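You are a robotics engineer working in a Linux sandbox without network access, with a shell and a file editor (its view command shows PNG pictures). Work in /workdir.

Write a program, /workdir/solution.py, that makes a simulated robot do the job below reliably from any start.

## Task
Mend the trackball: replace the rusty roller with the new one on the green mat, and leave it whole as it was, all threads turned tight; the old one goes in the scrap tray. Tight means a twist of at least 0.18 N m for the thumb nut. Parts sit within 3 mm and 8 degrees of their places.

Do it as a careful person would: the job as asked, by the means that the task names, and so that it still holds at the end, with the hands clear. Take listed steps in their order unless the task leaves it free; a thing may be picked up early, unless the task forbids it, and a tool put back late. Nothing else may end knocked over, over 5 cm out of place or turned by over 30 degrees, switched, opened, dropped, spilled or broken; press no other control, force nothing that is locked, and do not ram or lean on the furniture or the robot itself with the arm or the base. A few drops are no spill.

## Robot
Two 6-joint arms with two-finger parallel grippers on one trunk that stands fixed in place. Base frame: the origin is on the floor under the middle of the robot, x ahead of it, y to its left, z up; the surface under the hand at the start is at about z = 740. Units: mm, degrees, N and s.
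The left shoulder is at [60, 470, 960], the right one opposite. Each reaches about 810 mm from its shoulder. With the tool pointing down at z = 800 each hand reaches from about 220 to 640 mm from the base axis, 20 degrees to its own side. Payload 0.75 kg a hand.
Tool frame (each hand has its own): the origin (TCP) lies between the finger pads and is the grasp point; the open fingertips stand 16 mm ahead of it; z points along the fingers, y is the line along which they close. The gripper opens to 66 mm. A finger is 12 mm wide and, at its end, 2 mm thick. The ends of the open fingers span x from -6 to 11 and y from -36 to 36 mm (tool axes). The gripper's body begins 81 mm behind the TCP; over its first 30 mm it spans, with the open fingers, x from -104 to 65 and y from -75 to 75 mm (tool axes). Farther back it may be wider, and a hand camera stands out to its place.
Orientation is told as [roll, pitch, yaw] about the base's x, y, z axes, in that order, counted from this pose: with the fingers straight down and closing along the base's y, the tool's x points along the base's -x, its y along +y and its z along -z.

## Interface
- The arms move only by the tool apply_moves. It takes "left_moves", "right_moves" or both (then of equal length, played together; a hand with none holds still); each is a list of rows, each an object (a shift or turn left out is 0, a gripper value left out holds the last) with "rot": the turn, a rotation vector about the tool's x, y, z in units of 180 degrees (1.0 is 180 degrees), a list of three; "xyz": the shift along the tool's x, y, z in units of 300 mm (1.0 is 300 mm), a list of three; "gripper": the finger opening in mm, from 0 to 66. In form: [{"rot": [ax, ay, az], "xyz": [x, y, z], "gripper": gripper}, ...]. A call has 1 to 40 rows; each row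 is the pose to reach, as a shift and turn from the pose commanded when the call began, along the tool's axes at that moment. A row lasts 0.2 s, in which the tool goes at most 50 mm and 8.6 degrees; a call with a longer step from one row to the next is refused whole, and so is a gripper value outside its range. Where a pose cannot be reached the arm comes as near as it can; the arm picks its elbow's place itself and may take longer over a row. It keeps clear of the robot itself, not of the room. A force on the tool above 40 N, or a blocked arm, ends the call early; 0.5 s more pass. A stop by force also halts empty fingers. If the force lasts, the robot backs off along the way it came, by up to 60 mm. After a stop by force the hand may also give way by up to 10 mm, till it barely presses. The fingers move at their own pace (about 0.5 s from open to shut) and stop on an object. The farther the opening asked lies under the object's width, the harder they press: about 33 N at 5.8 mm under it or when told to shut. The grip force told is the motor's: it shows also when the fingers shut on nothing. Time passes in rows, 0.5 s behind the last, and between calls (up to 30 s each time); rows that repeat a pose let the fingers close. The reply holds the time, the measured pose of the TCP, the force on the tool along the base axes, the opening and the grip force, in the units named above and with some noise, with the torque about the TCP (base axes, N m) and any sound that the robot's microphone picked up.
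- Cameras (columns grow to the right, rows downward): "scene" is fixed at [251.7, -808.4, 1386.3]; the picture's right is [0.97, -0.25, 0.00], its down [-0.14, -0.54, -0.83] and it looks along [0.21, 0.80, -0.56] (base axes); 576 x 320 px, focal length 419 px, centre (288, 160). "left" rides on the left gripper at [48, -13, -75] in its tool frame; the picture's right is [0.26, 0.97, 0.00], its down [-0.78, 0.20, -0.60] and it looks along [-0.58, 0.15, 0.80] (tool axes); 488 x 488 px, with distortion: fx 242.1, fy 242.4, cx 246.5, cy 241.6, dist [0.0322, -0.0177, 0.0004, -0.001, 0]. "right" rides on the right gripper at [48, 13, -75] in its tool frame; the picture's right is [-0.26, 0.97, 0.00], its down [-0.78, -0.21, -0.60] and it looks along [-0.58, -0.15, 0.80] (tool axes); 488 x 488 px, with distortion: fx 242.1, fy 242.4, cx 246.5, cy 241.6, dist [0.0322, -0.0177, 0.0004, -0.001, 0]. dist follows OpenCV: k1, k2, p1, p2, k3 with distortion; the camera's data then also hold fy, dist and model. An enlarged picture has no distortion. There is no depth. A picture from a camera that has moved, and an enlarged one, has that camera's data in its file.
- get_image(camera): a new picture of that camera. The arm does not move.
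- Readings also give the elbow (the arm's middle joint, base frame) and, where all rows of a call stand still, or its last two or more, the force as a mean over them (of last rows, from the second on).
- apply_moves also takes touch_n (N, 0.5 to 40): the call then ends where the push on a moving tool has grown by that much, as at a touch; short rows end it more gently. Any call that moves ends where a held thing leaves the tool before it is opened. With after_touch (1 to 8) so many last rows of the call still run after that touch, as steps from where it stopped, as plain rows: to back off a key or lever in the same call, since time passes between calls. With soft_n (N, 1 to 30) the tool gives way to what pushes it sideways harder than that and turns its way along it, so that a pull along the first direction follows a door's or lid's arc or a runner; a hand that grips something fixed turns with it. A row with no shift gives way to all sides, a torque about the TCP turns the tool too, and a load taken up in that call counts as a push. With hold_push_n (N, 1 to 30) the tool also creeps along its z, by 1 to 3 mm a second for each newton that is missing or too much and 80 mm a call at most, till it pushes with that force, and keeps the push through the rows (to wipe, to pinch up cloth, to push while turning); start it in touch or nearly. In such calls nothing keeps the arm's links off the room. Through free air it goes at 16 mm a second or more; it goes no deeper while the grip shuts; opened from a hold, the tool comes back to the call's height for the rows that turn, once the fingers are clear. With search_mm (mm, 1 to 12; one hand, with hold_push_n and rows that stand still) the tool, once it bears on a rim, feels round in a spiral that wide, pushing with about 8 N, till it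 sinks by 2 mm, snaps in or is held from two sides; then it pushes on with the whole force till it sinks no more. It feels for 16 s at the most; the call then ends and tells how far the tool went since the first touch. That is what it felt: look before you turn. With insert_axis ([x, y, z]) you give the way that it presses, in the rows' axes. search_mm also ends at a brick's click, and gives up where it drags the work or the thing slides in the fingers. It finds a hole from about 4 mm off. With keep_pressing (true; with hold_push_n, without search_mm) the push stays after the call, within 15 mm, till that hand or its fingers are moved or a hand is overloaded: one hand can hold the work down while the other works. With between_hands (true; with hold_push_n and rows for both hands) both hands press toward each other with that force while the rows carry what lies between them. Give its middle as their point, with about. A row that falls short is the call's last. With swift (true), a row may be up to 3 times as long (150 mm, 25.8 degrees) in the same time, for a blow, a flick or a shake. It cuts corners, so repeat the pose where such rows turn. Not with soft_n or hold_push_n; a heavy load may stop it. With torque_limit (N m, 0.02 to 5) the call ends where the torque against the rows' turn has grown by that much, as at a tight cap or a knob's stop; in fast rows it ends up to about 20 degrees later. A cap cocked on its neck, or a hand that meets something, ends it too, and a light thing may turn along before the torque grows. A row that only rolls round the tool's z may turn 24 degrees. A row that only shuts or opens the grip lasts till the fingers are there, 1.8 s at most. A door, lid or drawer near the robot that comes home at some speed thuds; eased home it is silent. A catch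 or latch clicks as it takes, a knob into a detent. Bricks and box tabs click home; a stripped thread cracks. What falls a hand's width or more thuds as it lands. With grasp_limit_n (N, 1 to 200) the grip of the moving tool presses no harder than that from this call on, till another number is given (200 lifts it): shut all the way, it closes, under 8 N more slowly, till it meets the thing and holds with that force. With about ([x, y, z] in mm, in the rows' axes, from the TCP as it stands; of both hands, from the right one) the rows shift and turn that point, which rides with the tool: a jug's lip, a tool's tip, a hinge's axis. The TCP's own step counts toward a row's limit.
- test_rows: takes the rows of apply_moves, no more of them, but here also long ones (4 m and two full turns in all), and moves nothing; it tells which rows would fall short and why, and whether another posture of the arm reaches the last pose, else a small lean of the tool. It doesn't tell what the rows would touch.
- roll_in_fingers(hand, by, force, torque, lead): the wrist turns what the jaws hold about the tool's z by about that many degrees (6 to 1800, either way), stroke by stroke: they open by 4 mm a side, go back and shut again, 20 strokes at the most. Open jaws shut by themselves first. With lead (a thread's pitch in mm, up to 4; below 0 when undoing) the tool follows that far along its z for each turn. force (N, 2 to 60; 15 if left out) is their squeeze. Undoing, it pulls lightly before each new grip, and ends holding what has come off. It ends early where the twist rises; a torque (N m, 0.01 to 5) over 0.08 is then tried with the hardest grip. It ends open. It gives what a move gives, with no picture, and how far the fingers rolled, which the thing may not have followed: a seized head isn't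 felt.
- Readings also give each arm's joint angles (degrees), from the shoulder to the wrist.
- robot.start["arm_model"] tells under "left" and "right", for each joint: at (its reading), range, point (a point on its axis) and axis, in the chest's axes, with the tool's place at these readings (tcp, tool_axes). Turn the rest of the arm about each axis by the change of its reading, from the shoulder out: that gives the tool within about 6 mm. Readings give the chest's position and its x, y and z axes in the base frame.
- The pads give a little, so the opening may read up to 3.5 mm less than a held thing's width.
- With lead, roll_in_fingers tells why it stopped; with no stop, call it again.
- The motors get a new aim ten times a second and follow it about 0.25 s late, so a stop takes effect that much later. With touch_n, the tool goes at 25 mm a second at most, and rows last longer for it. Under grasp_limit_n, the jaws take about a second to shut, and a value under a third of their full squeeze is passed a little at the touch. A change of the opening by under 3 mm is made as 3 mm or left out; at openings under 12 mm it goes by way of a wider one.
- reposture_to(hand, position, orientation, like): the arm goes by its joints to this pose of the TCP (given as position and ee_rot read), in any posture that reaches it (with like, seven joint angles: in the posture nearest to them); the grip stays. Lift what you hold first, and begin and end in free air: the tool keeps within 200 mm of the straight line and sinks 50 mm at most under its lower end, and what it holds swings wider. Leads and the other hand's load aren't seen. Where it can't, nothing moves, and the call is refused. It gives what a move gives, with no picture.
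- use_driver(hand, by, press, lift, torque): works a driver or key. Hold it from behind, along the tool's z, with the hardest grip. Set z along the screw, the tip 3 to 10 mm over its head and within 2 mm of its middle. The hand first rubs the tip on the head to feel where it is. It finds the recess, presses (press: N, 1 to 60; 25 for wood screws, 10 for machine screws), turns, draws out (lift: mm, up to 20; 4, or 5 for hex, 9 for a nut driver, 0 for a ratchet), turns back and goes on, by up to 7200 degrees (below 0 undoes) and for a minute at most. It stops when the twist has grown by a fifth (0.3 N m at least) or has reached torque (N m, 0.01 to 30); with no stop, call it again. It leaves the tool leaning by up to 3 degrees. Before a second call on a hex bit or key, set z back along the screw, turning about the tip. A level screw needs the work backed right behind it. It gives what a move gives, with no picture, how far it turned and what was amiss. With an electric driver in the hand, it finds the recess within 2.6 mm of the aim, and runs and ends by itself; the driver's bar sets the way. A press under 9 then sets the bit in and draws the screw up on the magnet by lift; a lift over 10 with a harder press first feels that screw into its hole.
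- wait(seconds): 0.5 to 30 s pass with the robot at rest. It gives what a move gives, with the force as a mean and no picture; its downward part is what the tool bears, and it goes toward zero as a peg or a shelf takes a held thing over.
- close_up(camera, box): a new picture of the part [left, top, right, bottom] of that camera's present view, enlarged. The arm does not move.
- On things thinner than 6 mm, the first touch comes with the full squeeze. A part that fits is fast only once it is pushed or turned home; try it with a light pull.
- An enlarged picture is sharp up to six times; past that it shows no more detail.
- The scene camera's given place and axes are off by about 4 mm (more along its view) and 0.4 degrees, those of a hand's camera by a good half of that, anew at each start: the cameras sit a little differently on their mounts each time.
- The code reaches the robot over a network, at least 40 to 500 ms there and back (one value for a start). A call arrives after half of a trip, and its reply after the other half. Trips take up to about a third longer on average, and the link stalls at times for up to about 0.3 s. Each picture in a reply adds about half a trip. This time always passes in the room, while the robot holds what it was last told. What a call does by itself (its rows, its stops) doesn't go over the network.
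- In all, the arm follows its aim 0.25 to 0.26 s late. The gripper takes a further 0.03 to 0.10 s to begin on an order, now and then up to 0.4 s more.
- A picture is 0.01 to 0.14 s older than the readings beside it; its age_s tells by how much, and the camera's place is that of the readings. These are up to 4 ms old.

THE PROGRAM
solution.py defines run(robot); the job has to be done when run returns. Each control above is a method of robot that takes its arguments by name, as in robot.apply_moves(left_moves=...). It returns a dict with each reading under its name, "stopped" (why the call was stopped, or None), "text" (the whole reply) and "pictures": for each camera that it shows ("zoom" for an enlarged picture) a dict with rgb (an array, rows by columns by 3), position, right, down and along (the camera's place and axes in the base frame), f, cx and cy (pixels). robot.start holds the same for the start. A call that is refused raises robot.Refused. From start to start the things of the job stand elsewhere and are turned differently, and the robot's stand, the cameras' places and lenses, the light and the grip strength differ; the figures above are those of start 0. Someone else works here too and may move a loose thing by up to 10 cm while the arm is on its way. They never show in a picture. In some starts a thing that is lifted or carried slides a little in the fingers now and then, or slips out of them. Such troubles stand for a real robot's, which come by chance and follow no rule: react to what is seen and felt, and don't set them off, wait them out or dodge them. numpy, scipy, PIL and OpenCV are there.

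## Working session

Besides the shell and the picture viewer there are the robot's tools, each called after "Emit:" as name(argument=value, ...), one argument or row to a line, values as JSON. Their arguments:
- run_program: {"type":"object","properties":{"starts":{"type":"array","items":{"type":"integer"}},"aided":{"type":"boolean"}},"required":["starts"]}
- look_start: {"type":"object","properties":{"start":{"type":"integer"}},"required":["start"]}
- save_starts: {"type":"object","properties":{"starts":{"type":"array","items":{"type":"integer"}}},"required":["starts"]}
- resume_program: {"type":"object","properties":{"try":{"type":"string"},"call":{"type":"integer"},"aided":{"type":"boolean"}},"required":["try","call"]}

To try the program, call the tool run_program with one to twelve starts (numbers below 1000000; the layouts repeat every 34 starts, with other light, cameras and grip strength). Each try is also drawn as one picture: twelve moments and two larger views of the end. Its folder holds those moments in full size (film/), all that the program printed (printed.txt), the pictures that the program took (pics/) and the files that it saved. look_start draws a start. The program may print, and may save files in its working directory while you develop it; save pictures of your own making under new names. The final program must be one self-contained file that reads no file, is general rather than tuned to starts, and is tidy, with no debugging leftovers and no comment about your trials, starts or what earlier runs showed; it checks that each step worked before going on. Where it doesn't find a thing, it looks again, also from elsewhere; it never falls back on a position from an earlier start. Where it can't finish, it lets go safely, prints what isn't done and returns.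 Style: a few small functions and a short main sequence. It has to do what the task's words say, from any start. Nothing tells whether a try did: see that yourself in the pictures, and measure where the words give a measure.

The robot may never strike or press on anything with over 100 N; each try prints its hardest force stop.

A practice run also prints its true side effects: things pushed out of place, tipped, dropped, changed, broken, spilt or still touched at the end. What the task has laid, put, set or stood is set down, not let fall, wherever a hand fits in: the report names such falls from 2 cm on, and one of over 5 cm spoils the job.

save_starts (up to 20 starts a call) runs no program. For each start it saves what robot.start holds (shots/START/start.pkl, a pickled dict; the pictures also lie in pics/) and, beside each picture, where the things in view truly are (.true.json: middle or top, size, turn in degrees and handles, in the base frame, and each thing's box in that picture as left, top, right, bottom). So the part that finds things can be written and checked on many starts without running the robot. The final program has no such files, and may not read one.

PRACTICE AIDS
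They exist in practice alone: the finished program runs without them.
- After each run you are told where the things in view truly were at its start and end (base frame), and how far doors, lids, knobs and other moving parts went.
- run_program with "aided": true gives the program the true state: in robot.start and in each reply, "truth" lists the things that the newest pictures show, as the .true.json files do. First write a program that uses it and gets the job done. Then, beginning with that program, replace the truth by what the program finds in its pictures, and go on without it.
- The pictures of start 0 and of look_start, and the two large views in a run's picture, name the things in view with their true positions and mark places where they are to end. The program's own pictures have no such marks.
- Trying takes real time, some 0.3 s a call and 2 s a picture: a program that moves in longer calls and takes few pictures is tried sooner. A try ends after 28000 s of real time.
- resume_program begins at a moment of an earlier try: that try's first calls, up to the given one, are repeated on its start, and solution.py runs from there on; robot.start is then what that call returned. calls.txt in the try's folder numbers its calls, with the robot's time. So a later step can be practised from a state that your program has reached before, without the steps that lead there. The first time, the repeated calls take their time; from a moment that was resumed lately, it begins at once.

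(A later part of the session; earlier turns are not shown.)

Emit:
run_program(
  starts=[19,20,27,24,26,31,32,33,0,1,3,4],
  aided=true,
)

```text
start 19: the program ran to its end; ended at 2434 s after 1430 calls; force stops 0; side effects: none; picture: runs/033_start19/film.png
truly, at the start (base frame, mm): roller middle [391.0, -122.0, 753.0], turned -108.0 degrees; yellow ball middle [445.0, 80.0, 786.0], turned -90.0 degrees; trackball cover middle [445.0, 80.0, 799.0], turned -90.0 degrees; thumb nut middle [397.0, 128.0, 804.0], turned -90.0 degrees; thumb nut middle [493.0, 32.0, 804.0], turned -90.0 degrees; scrap tray top [504.0, -98.0, 751.0], turned -97.0 degrees; trackball case middle [445.0, 80.0, 777.0], turned -90.0 degrees; green mat middle [415.0, 80.0, 751.0], turned -90.0 degrees; scrap tray middle [504.0, -98.0, 758.0], turned -97.0 degrees; yellow cloth middle [403.0, -347.0, 759.0], its own corners [[445.0, -449.0, 741.0], [428.0, -341.0, 741.0], [294.0, -259.0, 742.0], [481.0, -343.0, 742.0]], 25% lying open; gamepad leaflet middle [719.0, 190.0, 873.0], turned -90.0 degrees; trackball leaflet middle [722.0, -248.0, 873.0], turned -89.0 degrees
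truly, at the end (base frame, mm): yellow ball middle [448.0, 77.0, 786.0], turned -72.0 degrees; trackball cover middle [448.0, 78.0, 799.0], turned -91.0 degrees; thumb nut middle [401.0, 126.0, 804.0], turned 111.0 degrees; thumb nut middle [495.0, 29.0, 804.0], turned 122.0 degrees; rusty roller middle [502.0, -99.0, 758.0], turned -95.0 degrees; scrap tray top [504.0, -98.0, 751.0], turned -97.0 degrees; yellow cloth middle [403.0, -347.0, 759.0], its own corners [[445.0, -449.0, 741.0], [428.0, -341.0, 741.0], [294.0, -259.0, 742.0], [481.0, -343.0, 742.0]], 25% lying open; pocket spray middle [305.0, -557.0, 783.0], turned -90.0 degrees; dusting brush middle [305.0, -620.0, 777.0], turned -90.0 degrees; blue spray cap middle [305.0, -683.0, 753.0], turned 90.0 degrees; swab tube middle [305.0, -746.0, 780.0], turned -90.0 degrees; trackball case middle [448.0, 77.0, 777.0], turned -91.0 degrees; scrap tray middle [504.0, -98.0, 758.0], turned -97.0 degrees; green mat middle [415.0, 80.0, 751.0], turned -90.0 degrees; black tray middle [470.0, -675.0, 754.0], turned -90.0 degrees
A thumb nut is tight at 0.34 N m.
A thumb nut is tight at 0.19 N m.

start 20: the program ran to its end; ended at 2122 s after 1249 calls; force stops 0; side effects: none; picture: runs/033_start20/film.png
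truly, at the start (base frame, mm): roller middle [523.0, -46.0, 753.0], turned 48.0 degrees; yellow ball middle [445.0, 80.0, 786.0], turned -90.0 degrees; trackball cover middle [445.0, 80.0, 799.0], turned -90.0 degrees; thumb nut middle [397.0, 128.0, 804.0], turned -90.0 degrees; thumb nut middle [493.0, 32.0, 804.0], turned -90.0 degrees; scrap tray top [434.0, -148.0, 751.0], turned -86.0 degrees; scrap tray middle [434.0, -148.0, 758.0], turned -86.0 degrees; yellow cloth middle [403.0, -347.0, 759.0], its own corners [[445.0, -449.0, 741.0], [429.0, -341.0, 741.0], [294.0, -259.0, 742.0], [481.0, -343.0, 742.0]], 25% lying open; trackball case middle [445.0, 80.0, 777.0], turned -90.0 degrees; green mat middle [415.0, 80.0, 751.0], turned -90.0 degrees; trackball leaflet middle [673.0, -247.0, 873.0], turned -90.0 degrees; gamepad leaflet middle [719.0, 190.0, 873.0], turned -90.0 degrees; pink arcade button middle [505.0, 460.0, 756.0], turned 90.0 degrees; teal arcade button middle [577.0, 460.0, 756.0], turned 90.0 degrees
truly, at the end (base frame, mm): yellow ball middle [447.0, 75.0, 786.0], turned -77.0 degrees; trackball cover middle [447.0, 76.0, 799.0], turned -94.0 degrees; thumb nut middle [403.0, 126.0, 804.0], turned -131.0 degrees; thumb nut middle [491.0, 23.0, 804.0], turned 153.0 degrees; rusty roller middle [434.0, -143.0, 758.0], turned -112.0 degrees; scrap tray top [434.0, -148.0, 751.0], turned -86.0 degrees; yellow cloth middle [403.0, -347.0, 759.0], its own corners [[445.0, -449.0, 741.0], [429.0, -341.0, 741.0], [294.0, -259.0, 742.0], [481.0, -343.0, 742.0]], 25% lying open; pocket spray middle [305.0, -557.0, 783.0], turned -90.0 degrees; pink arcade button middle [505.0, 460.0, 756.0], turned 90.0 degrees; dusting brush middle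 [305.0, -620.0, 777.0], turned -90.0 degrees; orange arcade button middle [505.0, 528.0, 756.0], turned 90.0 degrees; teal arcade button middle [577.0, 460.0, 756.0], turned 90.0 degrees; white arcade button middle [577.0, 528.0, 756.0], turned 90.0 degrees; scrap tray middle [434.0, -148.0, 758.0], turned -86.0 degrees; blue spray cap middle [305.0, -683.0, 753.0], turned 90.0 degrees; yellow arcade button middle [649.0, 460.0, 756.0], turned 90.0 degrees
A thumb nut is tight at 0.34 N m.
A thumb nut is tight at 0.21 N m.

start 27: the program ran to its end; ended at 1348 s after 779 calls; force stops 1, the hardest at 48 N; side effects: none; picture: runs/033_start27/film.png
truly, at the start (base frame, mm): roller middle [313.0, 51.0, 753.0], turned 27.0 degrees; yellow ball middle [445.0, 80.0, 786.0], turned -90.0 degrees; trackball cover middle [445.0, 80.0, 799.0], turned -90.0 degrees; thumb nut middle [397.0, 128.0, 804.0], turned -90.0 degrees; thumb nut middle [493.0, 32.0, 804.0], turned -90.0 degrees; scrap tray top [493.0, -73.0, 751.0], turned -13.0 degrees; scrap tray middle [493.0, -73.0, 758.0], turned -13.0 degrees; trackball case middle [445.0, 80.0, 777.0], turned -90.0 degrees; green mat middle [415.0, 80.0, 751.0], turned -90.0 degrees; yellow cloth middle [403.0, -347.0, 759.0], its own corners [[445.0, -449.0, 741.0], [429.0, -341.0, 741.0], [294.0, -259.0, 742.0], [481.0, -343.0, 742.0]], 25% lying open
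truly, at the end (base frame, mm): roller middle [316.0, 52.0, 754.0], turned 27.0 degrees; roller middle [473.0, 81.0, 769.0], turned -89.0 degrees; yellow ball middle [502.0, 223.0, 776.0], turned -72.0 degrees; trackball cover middle [386.0, 273.0, 753.0], turned -75.0 degrees; thumb nut middle [319.0, -5.0, 754.0], turned 159.0 degrees; thumb nut middle [359.0, -32.0, 754.0], turned 54.0 degrees; rusty roller middle [331.0, -110.0, 754.0], turned -93.0 degrees; scrap tray top [495.0, -71.0, 751.0], turned -13.0 degrees; yellow cloth middle [403.0, -347.0, 759.0], its own corners [[445.0, -449.0, 741.0], [429.0, -341.0, 741.0], [294.0, -259.0, 742.0], [481.0, -343.0, 742.0]], 25% lying open; pocket spray middle [305.0, -557.0, 783.0], turned -90.0 degrees; pink arcade button middle [505.0, 460.0, 756.0], turned 90.0 degrees; dusting brush middle [305.0, -620.0, 777.0], turned -90.0 degrees; orange arcade button middle [505.0, 528.0, 756.0], turned 90.0 degrees; teal arcade button middle [577.0, 460.0, 756.0], turned 90.0 degrees; white arcade button middle [577.0, 528.0, 756.0], turned 90.0 degrees; blue spray cap middle [305.0, -683.0, 753.0], turned 90.0 degrees
The trackball is not mended: the fingers do not get round the rusty roller.

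start 24: the program ran to its end; ended at 2106 s after 1093 calls; force stops 0; side effects: none; picture: runs/033_start24/film.png
truly, at the start (base frame, mm): roller middle [497.0, 191.0, 753.0], turned -32.0 degrees; yellow ball middle [495.0, 80.0, 786.0], turned -90.0 degrees; trackball cover middle [495.0, 80.0, 799.0], turned -90.0 degrees; thumb nut middle [447.0, 128.0, 804.0], turned -90.0 degrees; thumb nut middle [543.0, 32.0, 804.0], turned -90.0 degrees; scrap tray top [473.0, -122.0, 751.0], turned -17.0 degrees; scrap tray middle [473.0, -122.0, 758.0], turned -17.0 degrees; trackball case middle [495.0, 80.0, 777.0], turned -90.0 degrees; green mat middle [465.0, 80.0, 751.0], turned -90.0 degrees; yellow cloth middle [453.0, -347.0, 759.0], its own corners [[495.0, -449.0, 741.0], [478.0, -341.0, 741.0], [344.0, -259.0, 742.0], [531.0, -343.0, 742.0]], 25% lying open
truly, at the end (base frame, mm): roller middle [482.0, 57.0, 769.0], turned 150.0 degrees; yellow ball middle [495.0, 80.0, 786.0], turned -75.0 degrees; trackball cover middle [495.0, 79.0, 799.0], turned -90.0 degrees; thumb nut middle [447.0, 128.0, 804.0], turned 132.0 degrees; thumb nut middle [630.0, -275.0, 753.0], turned -90.0 degrees; rusty roller middle [469.0, -125.0, 758.0], turned -138.0 degrees; scrap tray top [473.0, -122.0, 751.0], turned -17.0 degrees; yellow cloth middle [453.0, -347.0, 759.0], its own corners [[495.0, -449.0, 741.0], [478.0, -341.0, 741.0], [344.0, -259.0, 742.0], [531.0, -343.0, 742.0]], 25% lying open; pocket spray middle [355.0, -557.0, 783.0], turned -90.0 degrees; dusting brush middle [355.0, -620.0, 777.0], turned -90.0 degrees; pink arcade button middle [555.0, 460.0, 756.0], turned 90.0 degrees; orange arcade button middle [555.0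, 528.0, 756.0], turned 90.0 degrees; teal arcade button middle [627.0, 460.0, 756.0], turned 90.0 degrees; scrap tray middle [473.0, -122.0, 758.0], turned -17.0 degrees; blue spray cap middle [355.0, -683.0, 753.0], turned 90.0 degrees; white arcade button middle [627.0, 528.0, 756.0], turned 90.0 degrees
A thumb nut is tight at 0.39 N m.
The trackball is not mended: the thumb nut is not as it was.

start 26: the program ran to its end; ended at 2623 s after 1355 calls; force stops 0; side effects: none; picture: runs/033_start26/film.png
truly, at the start (base frame, mm): roller middle [303.0, -135.0, 747.0], turned -137.0 degrees; yellow ball middle [495.0, 80.0, 786.0], turned -90.0 degrees; trackball cover middle [495.0, 80.0, 799.0], turned -90.0 degrees; thumb nut middle [447.0, 128.0, 804.0], turned -90.0 degrees; thumb nut middle [543.0, 32.0, 804.0], turned -90.0 degrees; scrap tray top [478.0, -122.0, 751.0], turned -174.0 degrees; scrap tray middle [478.0, -122.0, 758.0], turned -174.0 degrees; yellow cloth middle [453.0, -347.0, 759.0], its own corners [[495.0, -449.0, 741.0], [478.0, -341.0, 741.0], [344.0, -259.0, 742.0], [531.0, -343.0, 742.0]], 25% lying open; trackball case middle [495.0, 80.0, 777.0], turned -90.0 degrees; green mat middle [465.0, 80.0, 751.0], turned -90.0 degrees; trackball leaflet middle [769.0, -245.0, 873.0], turned -90.0 degrees; pocket spray middle [355.0, -557.0, 783.0], turned -90.0 degrees
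truly, at the end (base frame, mm): roller middle [521.0, 72.0, 769.0], turned -95.0 degrees; yellow ball middle [494.0, 75.0, 786.0], turned -81.0 degrees; trackball cover middle [495.0, 75.0, 799.0], turned -96.0 degrees; thumb nut middle [451.0, 127.0, 804.0], turned 123.0 degrees; thumb nut middle [538.0, 22.0, 804.0], turned 8.0 degrees; rusty roller middle [476.0, -123.0, 758.0], turned -152.0 degrees; scrap tray top [478.0, -121.0, 751.0], turned -174.0 degrees; yellow cloth middle [453.0, -347.0, 759.0], its own corners [[495.0, -449.0, 741.0], [478.0, -341.0, 741.0], [344.0, -259.0, 742.0], [531.0, -343.0, 742.0]], 25% lying open; pocket spray middle [355.0, -557.0, 783.0], turned -90.0 degrees; dusting brush middle [355.0, -620.0, 777.0], turned -90.0 degrees; pink arcade button middle [555.0, 460.0, 756.0], turned 90.0 degrees; orange arcade button middle [555.0, 528.0, 756.0], turned 90.0 degrees; blue spray cap middle [355.0, -683.0, 753.0], turned 90.0 degrees; teal arcade button middle [627.0, 460.0, 756.0], turned 90.0 degrees; scrap tray middle [478.0, -121.0, 758.0], turned -174.0 degrees; white arcade button middle [627.0, 528.0, 756.0], turned 90.0 degrees
A thumb nut is tight at 0.39 N m.
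A thumb nut is tight at 0.24 N m.

start 31: the program ran to its end; ended at 2240 s after 1422 calls; force stops 0; side effects: none; picture: runs/033_start31/film.png
truly, at the start (base frame, mm): roller middle [295.0, 115.0, 753.0], turned 77.0 degrees; yellow ball middle [445.0, 80.0, 786.0], turned -90.0 degrees; trackball cover middle [445.0, 80.0, 799.0], turned -90.0 degrees; thumb nut middle [397.0, 128.0, 804.0], turned -90.0 degrees; thumb nut middle [493.0, 32.0, 804.0], turned -90.0 degrees; scrap tray top [430.0, -101.0, 751.0], turned -101.0 degrees; scrap tray middle [430.0, -101.0, 758.0], turned -101.0 degrees; trackball case middle [445.0, 80.0, 777.0], turned -90.0 degrees; green mat middle [415.0, 80.0, 751.0], turned -90.0 degrees; yellow cloth middle [403.0, -347.0, 759.0], its own corners [[445.0, -449.0, 741.0], [428.0, -341.0, 741.0], [294.0, -259.0, 742.0], [481.0, -343.0, 742.0]], 25% lying open; pink arcade button middle [505.0, 460.0, 756.0], turned 90.0 degrees; gamepad leaflet middle [719.0, 190.0, 873.0], turned -90.0 degrees; teal arcade button middle [577.0, 460.0, 756.0], turned 90.0 degrees; orange arcade button middle [505.0, 528.0, 756.0], turned 90.0 degrees; trackball leaflet middle [719.0, -245.0, 873.0], turned -90.0 degrees; yellow arcade button middle [649.0, 460.0, 756.0], turned 90.0 degrees
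truly, at the end (base frame, mm): yellow ball middle [450.0, 82.0, 786.0], turned -73.0 degrees; trackball cover middle [449.0, 83.0, 799.0], turned -91.0 degrees; thumb nut middle [403.0, 131.0, 804.0], turned 176.0 degrees; thumb nut middle [498.0, 34.0, 804.0], turned 4.0 degrees; rusty roller middle [431.0, -97.0, 758.0], turned -123.0 degrees; scrap tray top [430.0, -101.0, 751.0], turned -101.0 degrees; yellow cloth middle [403.0, -347.0, 759.0], its own corners [[445.0, -449.0, 741.0], [428.0, -341.0, 741.0], [294.0, -259.0, 742.0], [481.0, -343.0, 742.0]], 25% lying open; pocket spray middle [305.0, -557.0, 783.0], turned -90.0 degrees; pink arcade button middle [505.0, 460.0, 756.0], turned 90.0 degrees; dusting brush middle [305.0, -620.0, 777.0], turned -90.0 degrees; orange arcade button middle [505.0, 528.0, 756.0], turned 90.0 degrees; teal arcade button middle [577.0, 460.0, 756.0], turned 90.0 degrees; white arcade button middle [577.0, 528.0, 756.0], turned 90.0 degrees; blue spray cap middle [305.0, -683.0, 753.0], turned 90.0 degrees; yellow arcade button middle [649.0, 460.0, 756.0], turned 90.0 degrees; scrap tray middle [430.0, -101.0, 758.0], turned -101.0 degrees
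A thumb nut is tight at 0.36 N m.
A thumb nut is tight at 0.20 N m.

start 32: the program ran to its end; ended at 2055 s after 1281 calls; force stops 0; side effects: none; picture: runs/033_start32/film.png
truly, at the start (base frame, mm): roller middle [393.0, -156.0, 753.0], turned -47.0 degrees; yellow ball middle [445.0, 80.0, 786.0], turned -90.0 degrees; trackball cover middle [445.0, 80.0, 799.0], turned -90.0 degrees; thumb nut middle [397.0, 128.0, 804.0], turned -90.0 degrees; thumb nut middle [493.0, 32.0, 804.0], turned -90.0 degrees; scrap tray top [420.0, -80.0, 751.0], turned 178.0 degrees; scrap tray middle [420.0, -80.0, 758.0], turned 178.0 degrees; trackball case middle [445.0, 80.0, 777.0], turned -90.0 degrees; green mat middle [415.0, 80.0, 751.0], turned -90.0 degrees; yellow cloth middle [403.0, -347.0, 759.0], its own corners [[445.0, -449.0, 741.0], [428.0, -341.0, 741.0], [294.0, -259.0, 742.0], [481.0, -343.0, 742.0]], 25% lying open; trackball leaflet middle [688.0, -246.0, 873.0], turned -89.0 degrees; gamepad leaflet middle [719.0, 190.0, 873.0], turned -90.0 degrees
truly, at the end (base frame, mm): yellow ball middle [447.0, 75.0, 786.0], turned -79.0 degrees; trackball cover middle [446.0, 76.0, 799.0], turned -95.0 degrees; thumb nut middle [403.0, 127.0, 804.0], turned 123.0 degrees; thumb nut middle [490.0, 23.0, 804.0], turned 0.0 degrees; rusty roller middle [422.0, -75.0, 758.0], turned -122.0 degrees; scrap tray top [420.0, -80.0, 751.0], turned 178.0 degrees; yellow cloth middle [403.0, -347.0, 759.0], its own corners [[445.0, -449.0, 741.0], [428.0, -341.0, 741.0], [294.0, -259.0, 742.0], [481.0, -343.0, 742.0]], 25% lying open; pocket spray middle [305.0, -557.0, 783.0], turned -90.0 degrees; pink arcade button middle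 [505.0, 460.0, 756.0], turned 90.0 degrees; dusting brush middle [305.0, -620.0, 777.0], turned -90.0 degrees; orange arcade button middle [505.0, 528.0, 756.0], turned 90.0 degrees; teal arcade button middle [577.0, 460.0, 756.0], turned 90.0 degrees; blue spray cap middle [305.0, -683.0, 753.0], turned 90.0 degrees; white arcade button middle [577.0, 528.0, 756.0], turned 90.0 degrees; swab tube middle [305.0, -746.0, 780.0], turned -90.0 degrees; yellow arcade button middle [649.0, 460.0, 756.0], turned 90.0 degrees
A thumb nut is tight at 0.20 N m.
A thumb nut is tight at 0.24 N m.

start 33: the program ran to its end; ended at 2043 s after 1200 calls; force stops 0; side effects: none; picture: runs/033_start33/film.png
truly, at the start (base frame, mm): roller middle [342.0, 148.0, 753.0], turned 46.0 degrees; yellow ball middle [495.0, 180.0, 786.0], turned -90.0 degrees; trackball cover middle [495.0, 180.0, 799.0], turned -90.0 degrees; thumb nut middle [447.0, 228.0, 804.0], turned -90.0 degrees; thumb nut middle [543.0, 132.0, 804.0], turned -90.0 degrees; scrap tray top [485.0, 24.0, 751.0], turned 69.0 degrees; scrap tray middle [485.0, 24.0, 758.0], turned 69.0 degrees; yellow cloth middle [453.0, -247.0, 759.0], its own corners [[495.0, -349.0, 741.0], [478.0, -241.0, 741.0], [344.0, -159.0, 742.0], [531.0, -243.0, 742.0]], 25% lying open; trackball case middle [495.0, 180.0, 777.0], turned -90.0 degrees; green mat middle [465.0, 180.0, 751.0], turned -90.0 degrees; pink arcade button middle [555.0, 560.0, 756.0], turned 90.0 degrees; gamepad leaflet middle [769.0, 290.0, 873.0], turned -90.0 degrees; teal arcade button middle [627.0, 560.0, 756.0], turned 90.0 degrees; orange arcade button middle [555.0, 628.0, 756.0], turned 90.0 degrees
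truly, at the end (base frame, mm): roller middle [485.0, 199.0, 769.0], turned -151.0 degrees; yellow ball middle [498.0, 176.0, 786.0], turned -89.0 degrees; trackball cover middle [497.0, 176.0, 799.0], turned -91.0 degrees; thumb nut middle [451.0, 225.0, 804.0], turned 24.0 degrees; thumb nut middle [545.0, 127.0, 804.0], turned -77.0 degrees; rusty roller middle [485.0, 24.0, 758.0], turned -60.0 degrees; scrap tray top [485.0, 24.0, 751.0], turned 69.0 degrees; pocket spray middle [355.0, -457.0, 783.0], turned -90.0 degrees; dusting brush middle [355.0, -520.0, 777.0], turned -90.0 degrees; blue spray cap middle [355.0, -583.0, 753.0], turned 90.0 degrees; yellow cloth middle [453.0, -247.0, 759.0], its own corners [[495.0, -349.0, 741.0], [478.0, -241.0, 741.0], [344.0, -159.0, 742.0], [531.0, -243.0, 742.0]], 25% lying open; swab tube middle [355.0, -646.0, 780.0], turned -90.0 degrees; green mat middle [465.0, 180.0, 751.0], turned -90.0 degrees; trackball case middle [498.0, 176.0, 777.0], turned -91.0 degrees; pink arcade button middle [555.0, 560.0, 756.0], turned 90.0 degrees; black tray middle [520.0, -575.0, 754.0], turned -90.0 degrees
A thumb nut is tight at 0.36 N m.
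A thumb nut is tight at 0.32 N m.

start 0: the program ran to its end; ended at 1985 s after 1227 calls; force stops 0; side effects: none; picture: runs/033_start0/film.png
truly, at the start (base frame, mm): roller middle [582.0, 75.0, 747.0], turned 110.0 degrees; yellow ball middle [445.0, 80.0, 786.0], turned -90.0 degrees; trackball cover middle [445.0, 80.0, 799.0], turned -90.0 degrees; thumb nut middle [397.0, 128.0, 804.0], turned -90.0 degrees; thumb nut middle [493.0, 32.0, 804.0], turned -90.0 degrees; scrap tray top [392.0, -163.0, 751.0], turned 175.0 degrees; trackball case middle [445.0, 80.0, 777.0], turned -90.0 degrees; scrap tray middle [392.0, -163.0, 758.0], turned 175.0 degrees; green mat middle [415.0, 80.0, 751.0], turned -90.0 degrees; pink arcade button middle [505.0, 460.0, 756.0], turned 90.0 degrees; yellow cloth middle [403.0, -347.0, 759.0], its own corners [[445.0, -449.0, 741.0], [428.0, -341.0, 741.0], [294.0, -259.0, 742.0], [481.0, -343.0, 742.0]], 25% lying open; gamepad leaflet middle [719.0, 190.0, 873.0], turned -90.0 degrees; teal arcade button middle [577.0, 460.0, 756.0], turned 90.0 degrees; orange arcade button middle [505.0, 528.0, 756.0], turned 90.0 degrees
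truly, at the end (base frame, mm): yellow ball middle [448.0, 76.0, 786.0], turned -135.0 degrees; trackball cover middle [448.0, 76.0, 799.0], turned -91.0 degrees; thumb nut middle [495.0, 27.0, 804.0], turned -62.0 degrees; rusty roller middle [388.0, -164.0, 758.0], turned -126.0 degrees; scrap tray top [392.0, -163.0, 751.0], turned 175.0 degrees; yellow cloth middle [403.0, -347.0, 759.0], its own corners [[445.0, -449.0, 741.0], [428.0, -341.0, 741.0], [294.0, -259.0, 742.0], [481.0, -343.0, 742.0]], 25% lying open; pocket spray middle [305.0, -557.0, 783.0], turned -90.0 degrees; dusting brush middle [305.0, -620.0, 777.0], turned -90.0 degrees; scrap tray middle [392.0, -163.0, 758.0], turned 175.0 degrees; blue spray cap middle [305.0, -683.0, 753.0], turned 90.0 degrees; yellow arcade button middle [649.0, 460.0, 756.0], turned 90.0 degrees; blue arcade button middle [649.0, 528.0, 756.0], turned 90.0 degrees; swab tube middle [305.0, -746.0, 780.0], turned -90.0 degrees; trackball case middle [448.0, 76.0, 777.0], turned -91.0 degrees; green mat middle [415.0, 80.0, 751.0], turned -90.0 degrees; black tray middle [470.0, -675.0, 754.0], turned -90.0 degrees
A thumb nut is tight at 0.26 N m.
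A thumb nut is tight at 0.30 N m.

start 1: the program ran to its end; ended at 1870 s after 1202 calls; force stops 0; side effects: none; picture: runs/033_start1/film.png
truly, at the start (base frame, mm): roller middle [287.0, -133.0, 753.0], turned 69.0 degrees; yellow ball middle [395.0, -20.0, 786.0], turned -90.0 degrees; trackball cover middle [395.0, -20.0, 799.0], turned -90.0 degrees; thumb nut middle [347.0, 28.0, 804.0], turned -90.0 degrees; thumb nut middle [443.0, -68.0, 804.0], turned -90.0 degrees; scrap tray top [414.0, -200.0, 751.0], turned -80.0 degrees; scrap tray middle [414.0, -200.0, 758.0], turned -80.0 degrees; trackball case middle [395.0, -20.0, 777.0], turned -90.0 degrees; green mat middle [365.0, -20.0, 751.0], turned -90.0 degrees; yellow cloth middle [353.0, -447.0, 759.0], its own corners [[395.0, -549.0, 741.0], [378.0, -441.0, 741.0], [244.0, -359.0, 742.0], [431.0, -443.0, 742.0]], 25% lying open; gamepad leaflet middle [669.0, 90.0, 873.0], turned -90.0 degrees; trackball leaflet middle [669.0, -345.0, 873.0], turned -90.0 degrees; pink arcade button middle [455.0, 360.0, 756.0], turned 90.0 degrees; teal arcade button middle [527.0, 360.0, 756.0], turned 90.0 degrees; orange arcade button middle [455.0, 428.0, 756.0], turned 90.0 degrees
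truly, at the end (base frame, mm): yellow ball middle [397.0, -23.0, 786.0], turned -58.0 degrees; trackball cover middle [398.0, -23.0, 799.0], turned -90.0 degrees; thumb nut middle [349.0, 25.0, 804.0], turned -92.0 degrees; thumb nut middle [445.0, -71.0, 804.0], turned 77.0 degrees; rusty roller middle [416.0, -203.0, 758.0], turned 40.0 degrees; scrap tray top [414.0, -200.0, 751.0], turned -80.0 degrees; yellow cloth middle [353.0, -447.0, 759.0], its own corners [[395.0, -549.0, 741.0], [378.0, -441.0, 741.0], [244.0, -359.0, 742.0], [431.0, -443.0, 742.0]], 25% lying open; orange arcade button middle [455.0, 428.0, 756.0], turned 90.0 degrees; pink arcade button middle [455.0, 360.0, 756.0], turned 90.0 degrees; white arcade button middle [527.0, 428.0, 756.0], turned 90.0 degrees; teal arcade button middle [527.0, 360.0, 756.0], turned 90.0 degrees; scrap tray middle [414.0, -200.0, 758.0], turned -80.0 degrees; pocket spray middle [255.0, -657.0, 783.0], turned -90.0 degrees; yellow arcade button middle [599.0, 360.0, 756.0], turned 90.0 degrees; trackball leaflet middle [669.0, -345.0, 873.0], turned -90.0 degrees; arcade stick case middle [540.0, 620.0, 784.0], turned -90.0 degrees
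A thumb nut is tight at 0.24 N m.
A thumb nut is tight at 0.23 N m.

start 3: the program ran to its end; ended at 1767 s after 1081 calls; force stops 0; side effects: none; picture: runs/033_start3/film.png
truly, at the start (base frame, mm): roller middle [314.0, 75.0, 746.0], turned -122.0 degrees; yellow ball middle [495.0, 130.0, 786.0], turned -90.0 degrees; trackball cover middle [495.0, 130.0, 799.0], turned -90.0 degrees; thumb nut middle [447.0, 178.0, 804.0], turned -90.0 degrees; thumb nut middle [543.0, 82.0, 804.0], turned -90.0 degrees; scrap tray top [535.0, -35.0, 751.0], turned 34.0 degrees; trackball case middle [495.0, 130.0, 777.0], turned -90.0 degrees; green mat middle [465.0, 130.0, 751.0], turned -90.0 degrees; scrap tray middle [535.0, -35.0, 758.0], turned 34.0 degrees; yellow cloth middle [453.0, -297.0, 759.0], its own corners [[495.0, -399.0, 741.0], [479.0, -291.0, 741.0], [344.0, -209.0, 742.0], [531.0, -293.0, 742.0]], 25% lying open
truly, at the end (base frame, mm): roller middle [524.0, 124.0, 769.0], turned -93.0 degrees; yellow ball middle [497.0, 125.0, 786.0], turned -28.0 degrees; trackball cover middle [497.0, 126.0, 799.0], turned -93.0 degrees; thumb nut middle [451.0, 176.0, 804.0], turned 124.0 degrees; thumb nut middle [543.0, 75.0, 804.0], turned 37.0 degrees; rusty roller middle [531.0, -37.0, 758.0], turned -94.0 degrees; scrap tray top [535.0, -35.0, 751.0], turned 34.0 degrees; pocket spray middle [355.0, -507.0, 783.0], turned -90.0 degrees; yellow cloth middle [453.0, -297.0, 759.0], its own corners [[495.0, -399.0, 741.0], [479.0, -291.0, 741.0], [344.0, -209.0, 742.0], [531.0, -293.0, 742.0]], 25% lying open; dusting brush middle [355.0, -570.0, 777.0], turned -90.0 degrees; blue spray cap middle [355.0, -633.0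, 753.0], turned 90.0 degrees; swab tube middle [355.0, -696.0, 780.0], turned -90.0 degrees; green mat middle [465.0, 130.0, 751.0], turned -90.0 degrees; trackball case middle [497.0, 125.0, 777.0], turned -93.0 degrees; black tray middle [520.0, -625.0, 754.0], turned -90.0 degrees
A thumb nut is tight at 0.40 N m.
A thumb nut is tight at 0.26 N m.

start 4: the program ran to its end; ended at 3026 s after 1541 calls; force stops 0; side effects: none; picture: runs/033_start4/film.png
truly, at the start (base frame, mm): roller middle [288.0, -50.0, 753.0], turned 122.0 degrees; yellow ball middle [445.0, 30.0, 786.0], turned -90.0 degrees; trackball cover middle [445.0, 30.0, 799.0], turned -90.0 degrees; thumb nut middle [397.0, 78.0, 804.0], turned -90.0 degrees; thumb nut middle [493.0, -18.0, 804.0], turned -90.0 degrees; scrap tray top [459.0, -149.0, 751.0], turned 120.0 degrees; trackball case middle [445.0, 30.0, 777.0], turned -90.0 degrees; green mat middle [415.0, 30.0, 751.0], turned -90.0 degrees; scrap tray middle [459.0, -149.0, 758.0], turned 120.0 degrees; yellow cloth middle [403.0, -397.0, 759.0], its own corners [[445.0, -499.0, 741.0], [428.0, -391.0, 741.0], [294.0, -309.0, 742.0], [481.0, -393.0, 742.0]], 25% lying open; pink arcade button middle [505.0, 410.0, 756.0], turned 90.0 degrees; gamepad leaflet middle [719.0, 140.0, 873.0], turned -90.0 degrees
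truly, at the end (base frame, mm): yellow ball middle [459.0, 16.0, 786.0], turned -149.0 degrees; trackball cover middle [459.0, 16.0, 799.0], turned -98.0 degrees; thumb nut middle [418.0, 70.0, 804.0], turned 57.0 degrees; thumb nut middle [500.0, -38.0, 804.0], turned 128.0 degrees; rusty roller middle [456.0, -146.0, 758.0], turned -148.0 degrees; scrap tray top [459.0, -150.0, 751.0], turned 120.0 degrees; yellow cloth middle [403.0, -397.0, 759.0], its own corners [[445.0, -499.0, 741.0], [428.0, -391.0, 741.0], [294.0, -309.0, 742.0], [481.0, -393.0, 742.0]], 25% lying open; pink arcade button middle [505.0, 410.0, 756.0], turned 90.0 degrees; pocket spray middle [305.0, -607.0, 783.0], turned -90.0 degrees; orange arcade button middle [505.0, 478.0, 756.0], turned 90.0 degrees; teal arcade button middle [577.0, 410.0, 756.0], turned 90.0 degrees; dusting brush middle [305.0, -670.0, 777.0], turned -90.0 degrees; white arcade button middle [577.0, 478.0, 756.0], turned 90.0 degrees; scrap tray middle [459.0, -150.0, 758.0], turned 120.0 degrees; yellow arcade button middle [649.0, 410.0, 756.0], turned 90.0 degrees; blue arcade button middle [649.0, 478.0, 756.0], turned 90.0 degrees
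A thumb nut is tight at 0.33 N m.
A thumb nut is tight at 0.19 N m.
```

```bash
cd /workdir; for d in runs/033_*; do echo == $d; grep -E 'TROUBLE|  !|END' $d/notes.txt; done
```

```text
== runs/033_start0
TROUBLE 939 the thumb nut is not as it was
END 1227 cpu 204 looks 213
== runs/033_start1
END 1202 cpu 198 looks 186
== runs/033_start19
TROUBLE 393 the ball does not go down into its place
TROUBLE 574 the new roller is not as it was
END 1430 cpu 223 looks 211
== runs/033_start20
END 1249 cpu 197 looks 196
== runs/033_start24
TROUBLE 888 the thumb nut is not as it was
TROUBLE 919 the thumb nut is not as it was
TROUBLE 949 the thumb nut is not as it was
TROUBLE 975 the thumb nut is not as it was
TROUBLE 1003 the thumb nut is not as it was
TROUBLE 1056 the thumb nut is not as it was
TROUBLE 1084 the thumb nut is not as it was
END 1093 cpu 273 looks 242
== runs/033_start26
   ! 218 ['stopped in row 11 (left hand): the held thing left the tool; the commanded pose is now the measured one']
TROUBLE 218 the left arm was stopped: stopped in row 11 (left hand): the held thing left the tool; the commanded pose is now the measured one
END 1355 cpu 184 looks 195
== runs/033_start27
TROUBLE 320 the thumb nut does not go down into its place
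TROUBLE 348 the thumb nut does not go down into its place
   ! 495 ['stopped in row 17 (left hand): the held thing left the tool; the commanded pose is now the measured one']
TROUBLE 495 the left arm was stopped: stopped in row 17 (left hand): the held thing left the tool; the commanded pose is now the measured one
TROUBLE 552 the rusty roller is not as it was
TROUBLE 604 the fingers do not get round the rusty roller
TROUBLE 646 the fingers do not get round the rusty roller
TROUBLE 690 the fingers do not get round the rusty roller
   ! 691 ['stopped in row 1 (right hand): the force on the tool passed its limit at 48 N (the readings are from after the stop); the commanded pose is now the measured one']
TROUBLE 691 the right arm was stopped: stopped in row 1 (right hand): the force on the tool passed its limit at 48 N (the readings are from after the stop); the commanded pose is now the measured one
TROUBLE 730 the fingers do not get round the rusty roller
TROUBLE 771 the fingers do not get round the rusty roller
END 779 cpu 183 looks 134
== runs/033_start3
END 1081 cpu 181 looks 184
== runs/033_start31
TROUBLE 898 the thumb nut does not go down into its place
END 1422 cpu 215 looks 193
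== runs/033_start32
END 1281 cpu 206 looks 194
== runs/033_start33
TROUBLE 600 the cover does not go down into its place
TROUBLE 935 the thumb nut is not as it was
END 1200 cpu 190 looks 196
== runs/033_start4
TROUBLE 549 the new roller or its place is out of reach
TROUBLE 568 the new roller or its place is out of reach
TROUBLE 666 the new roller is not in its place
TROUBLE 793 the ball does not go down into its place
TROUBLE 884 the ball does not go down into its place
END 1541 cpu 247 looks 224
```

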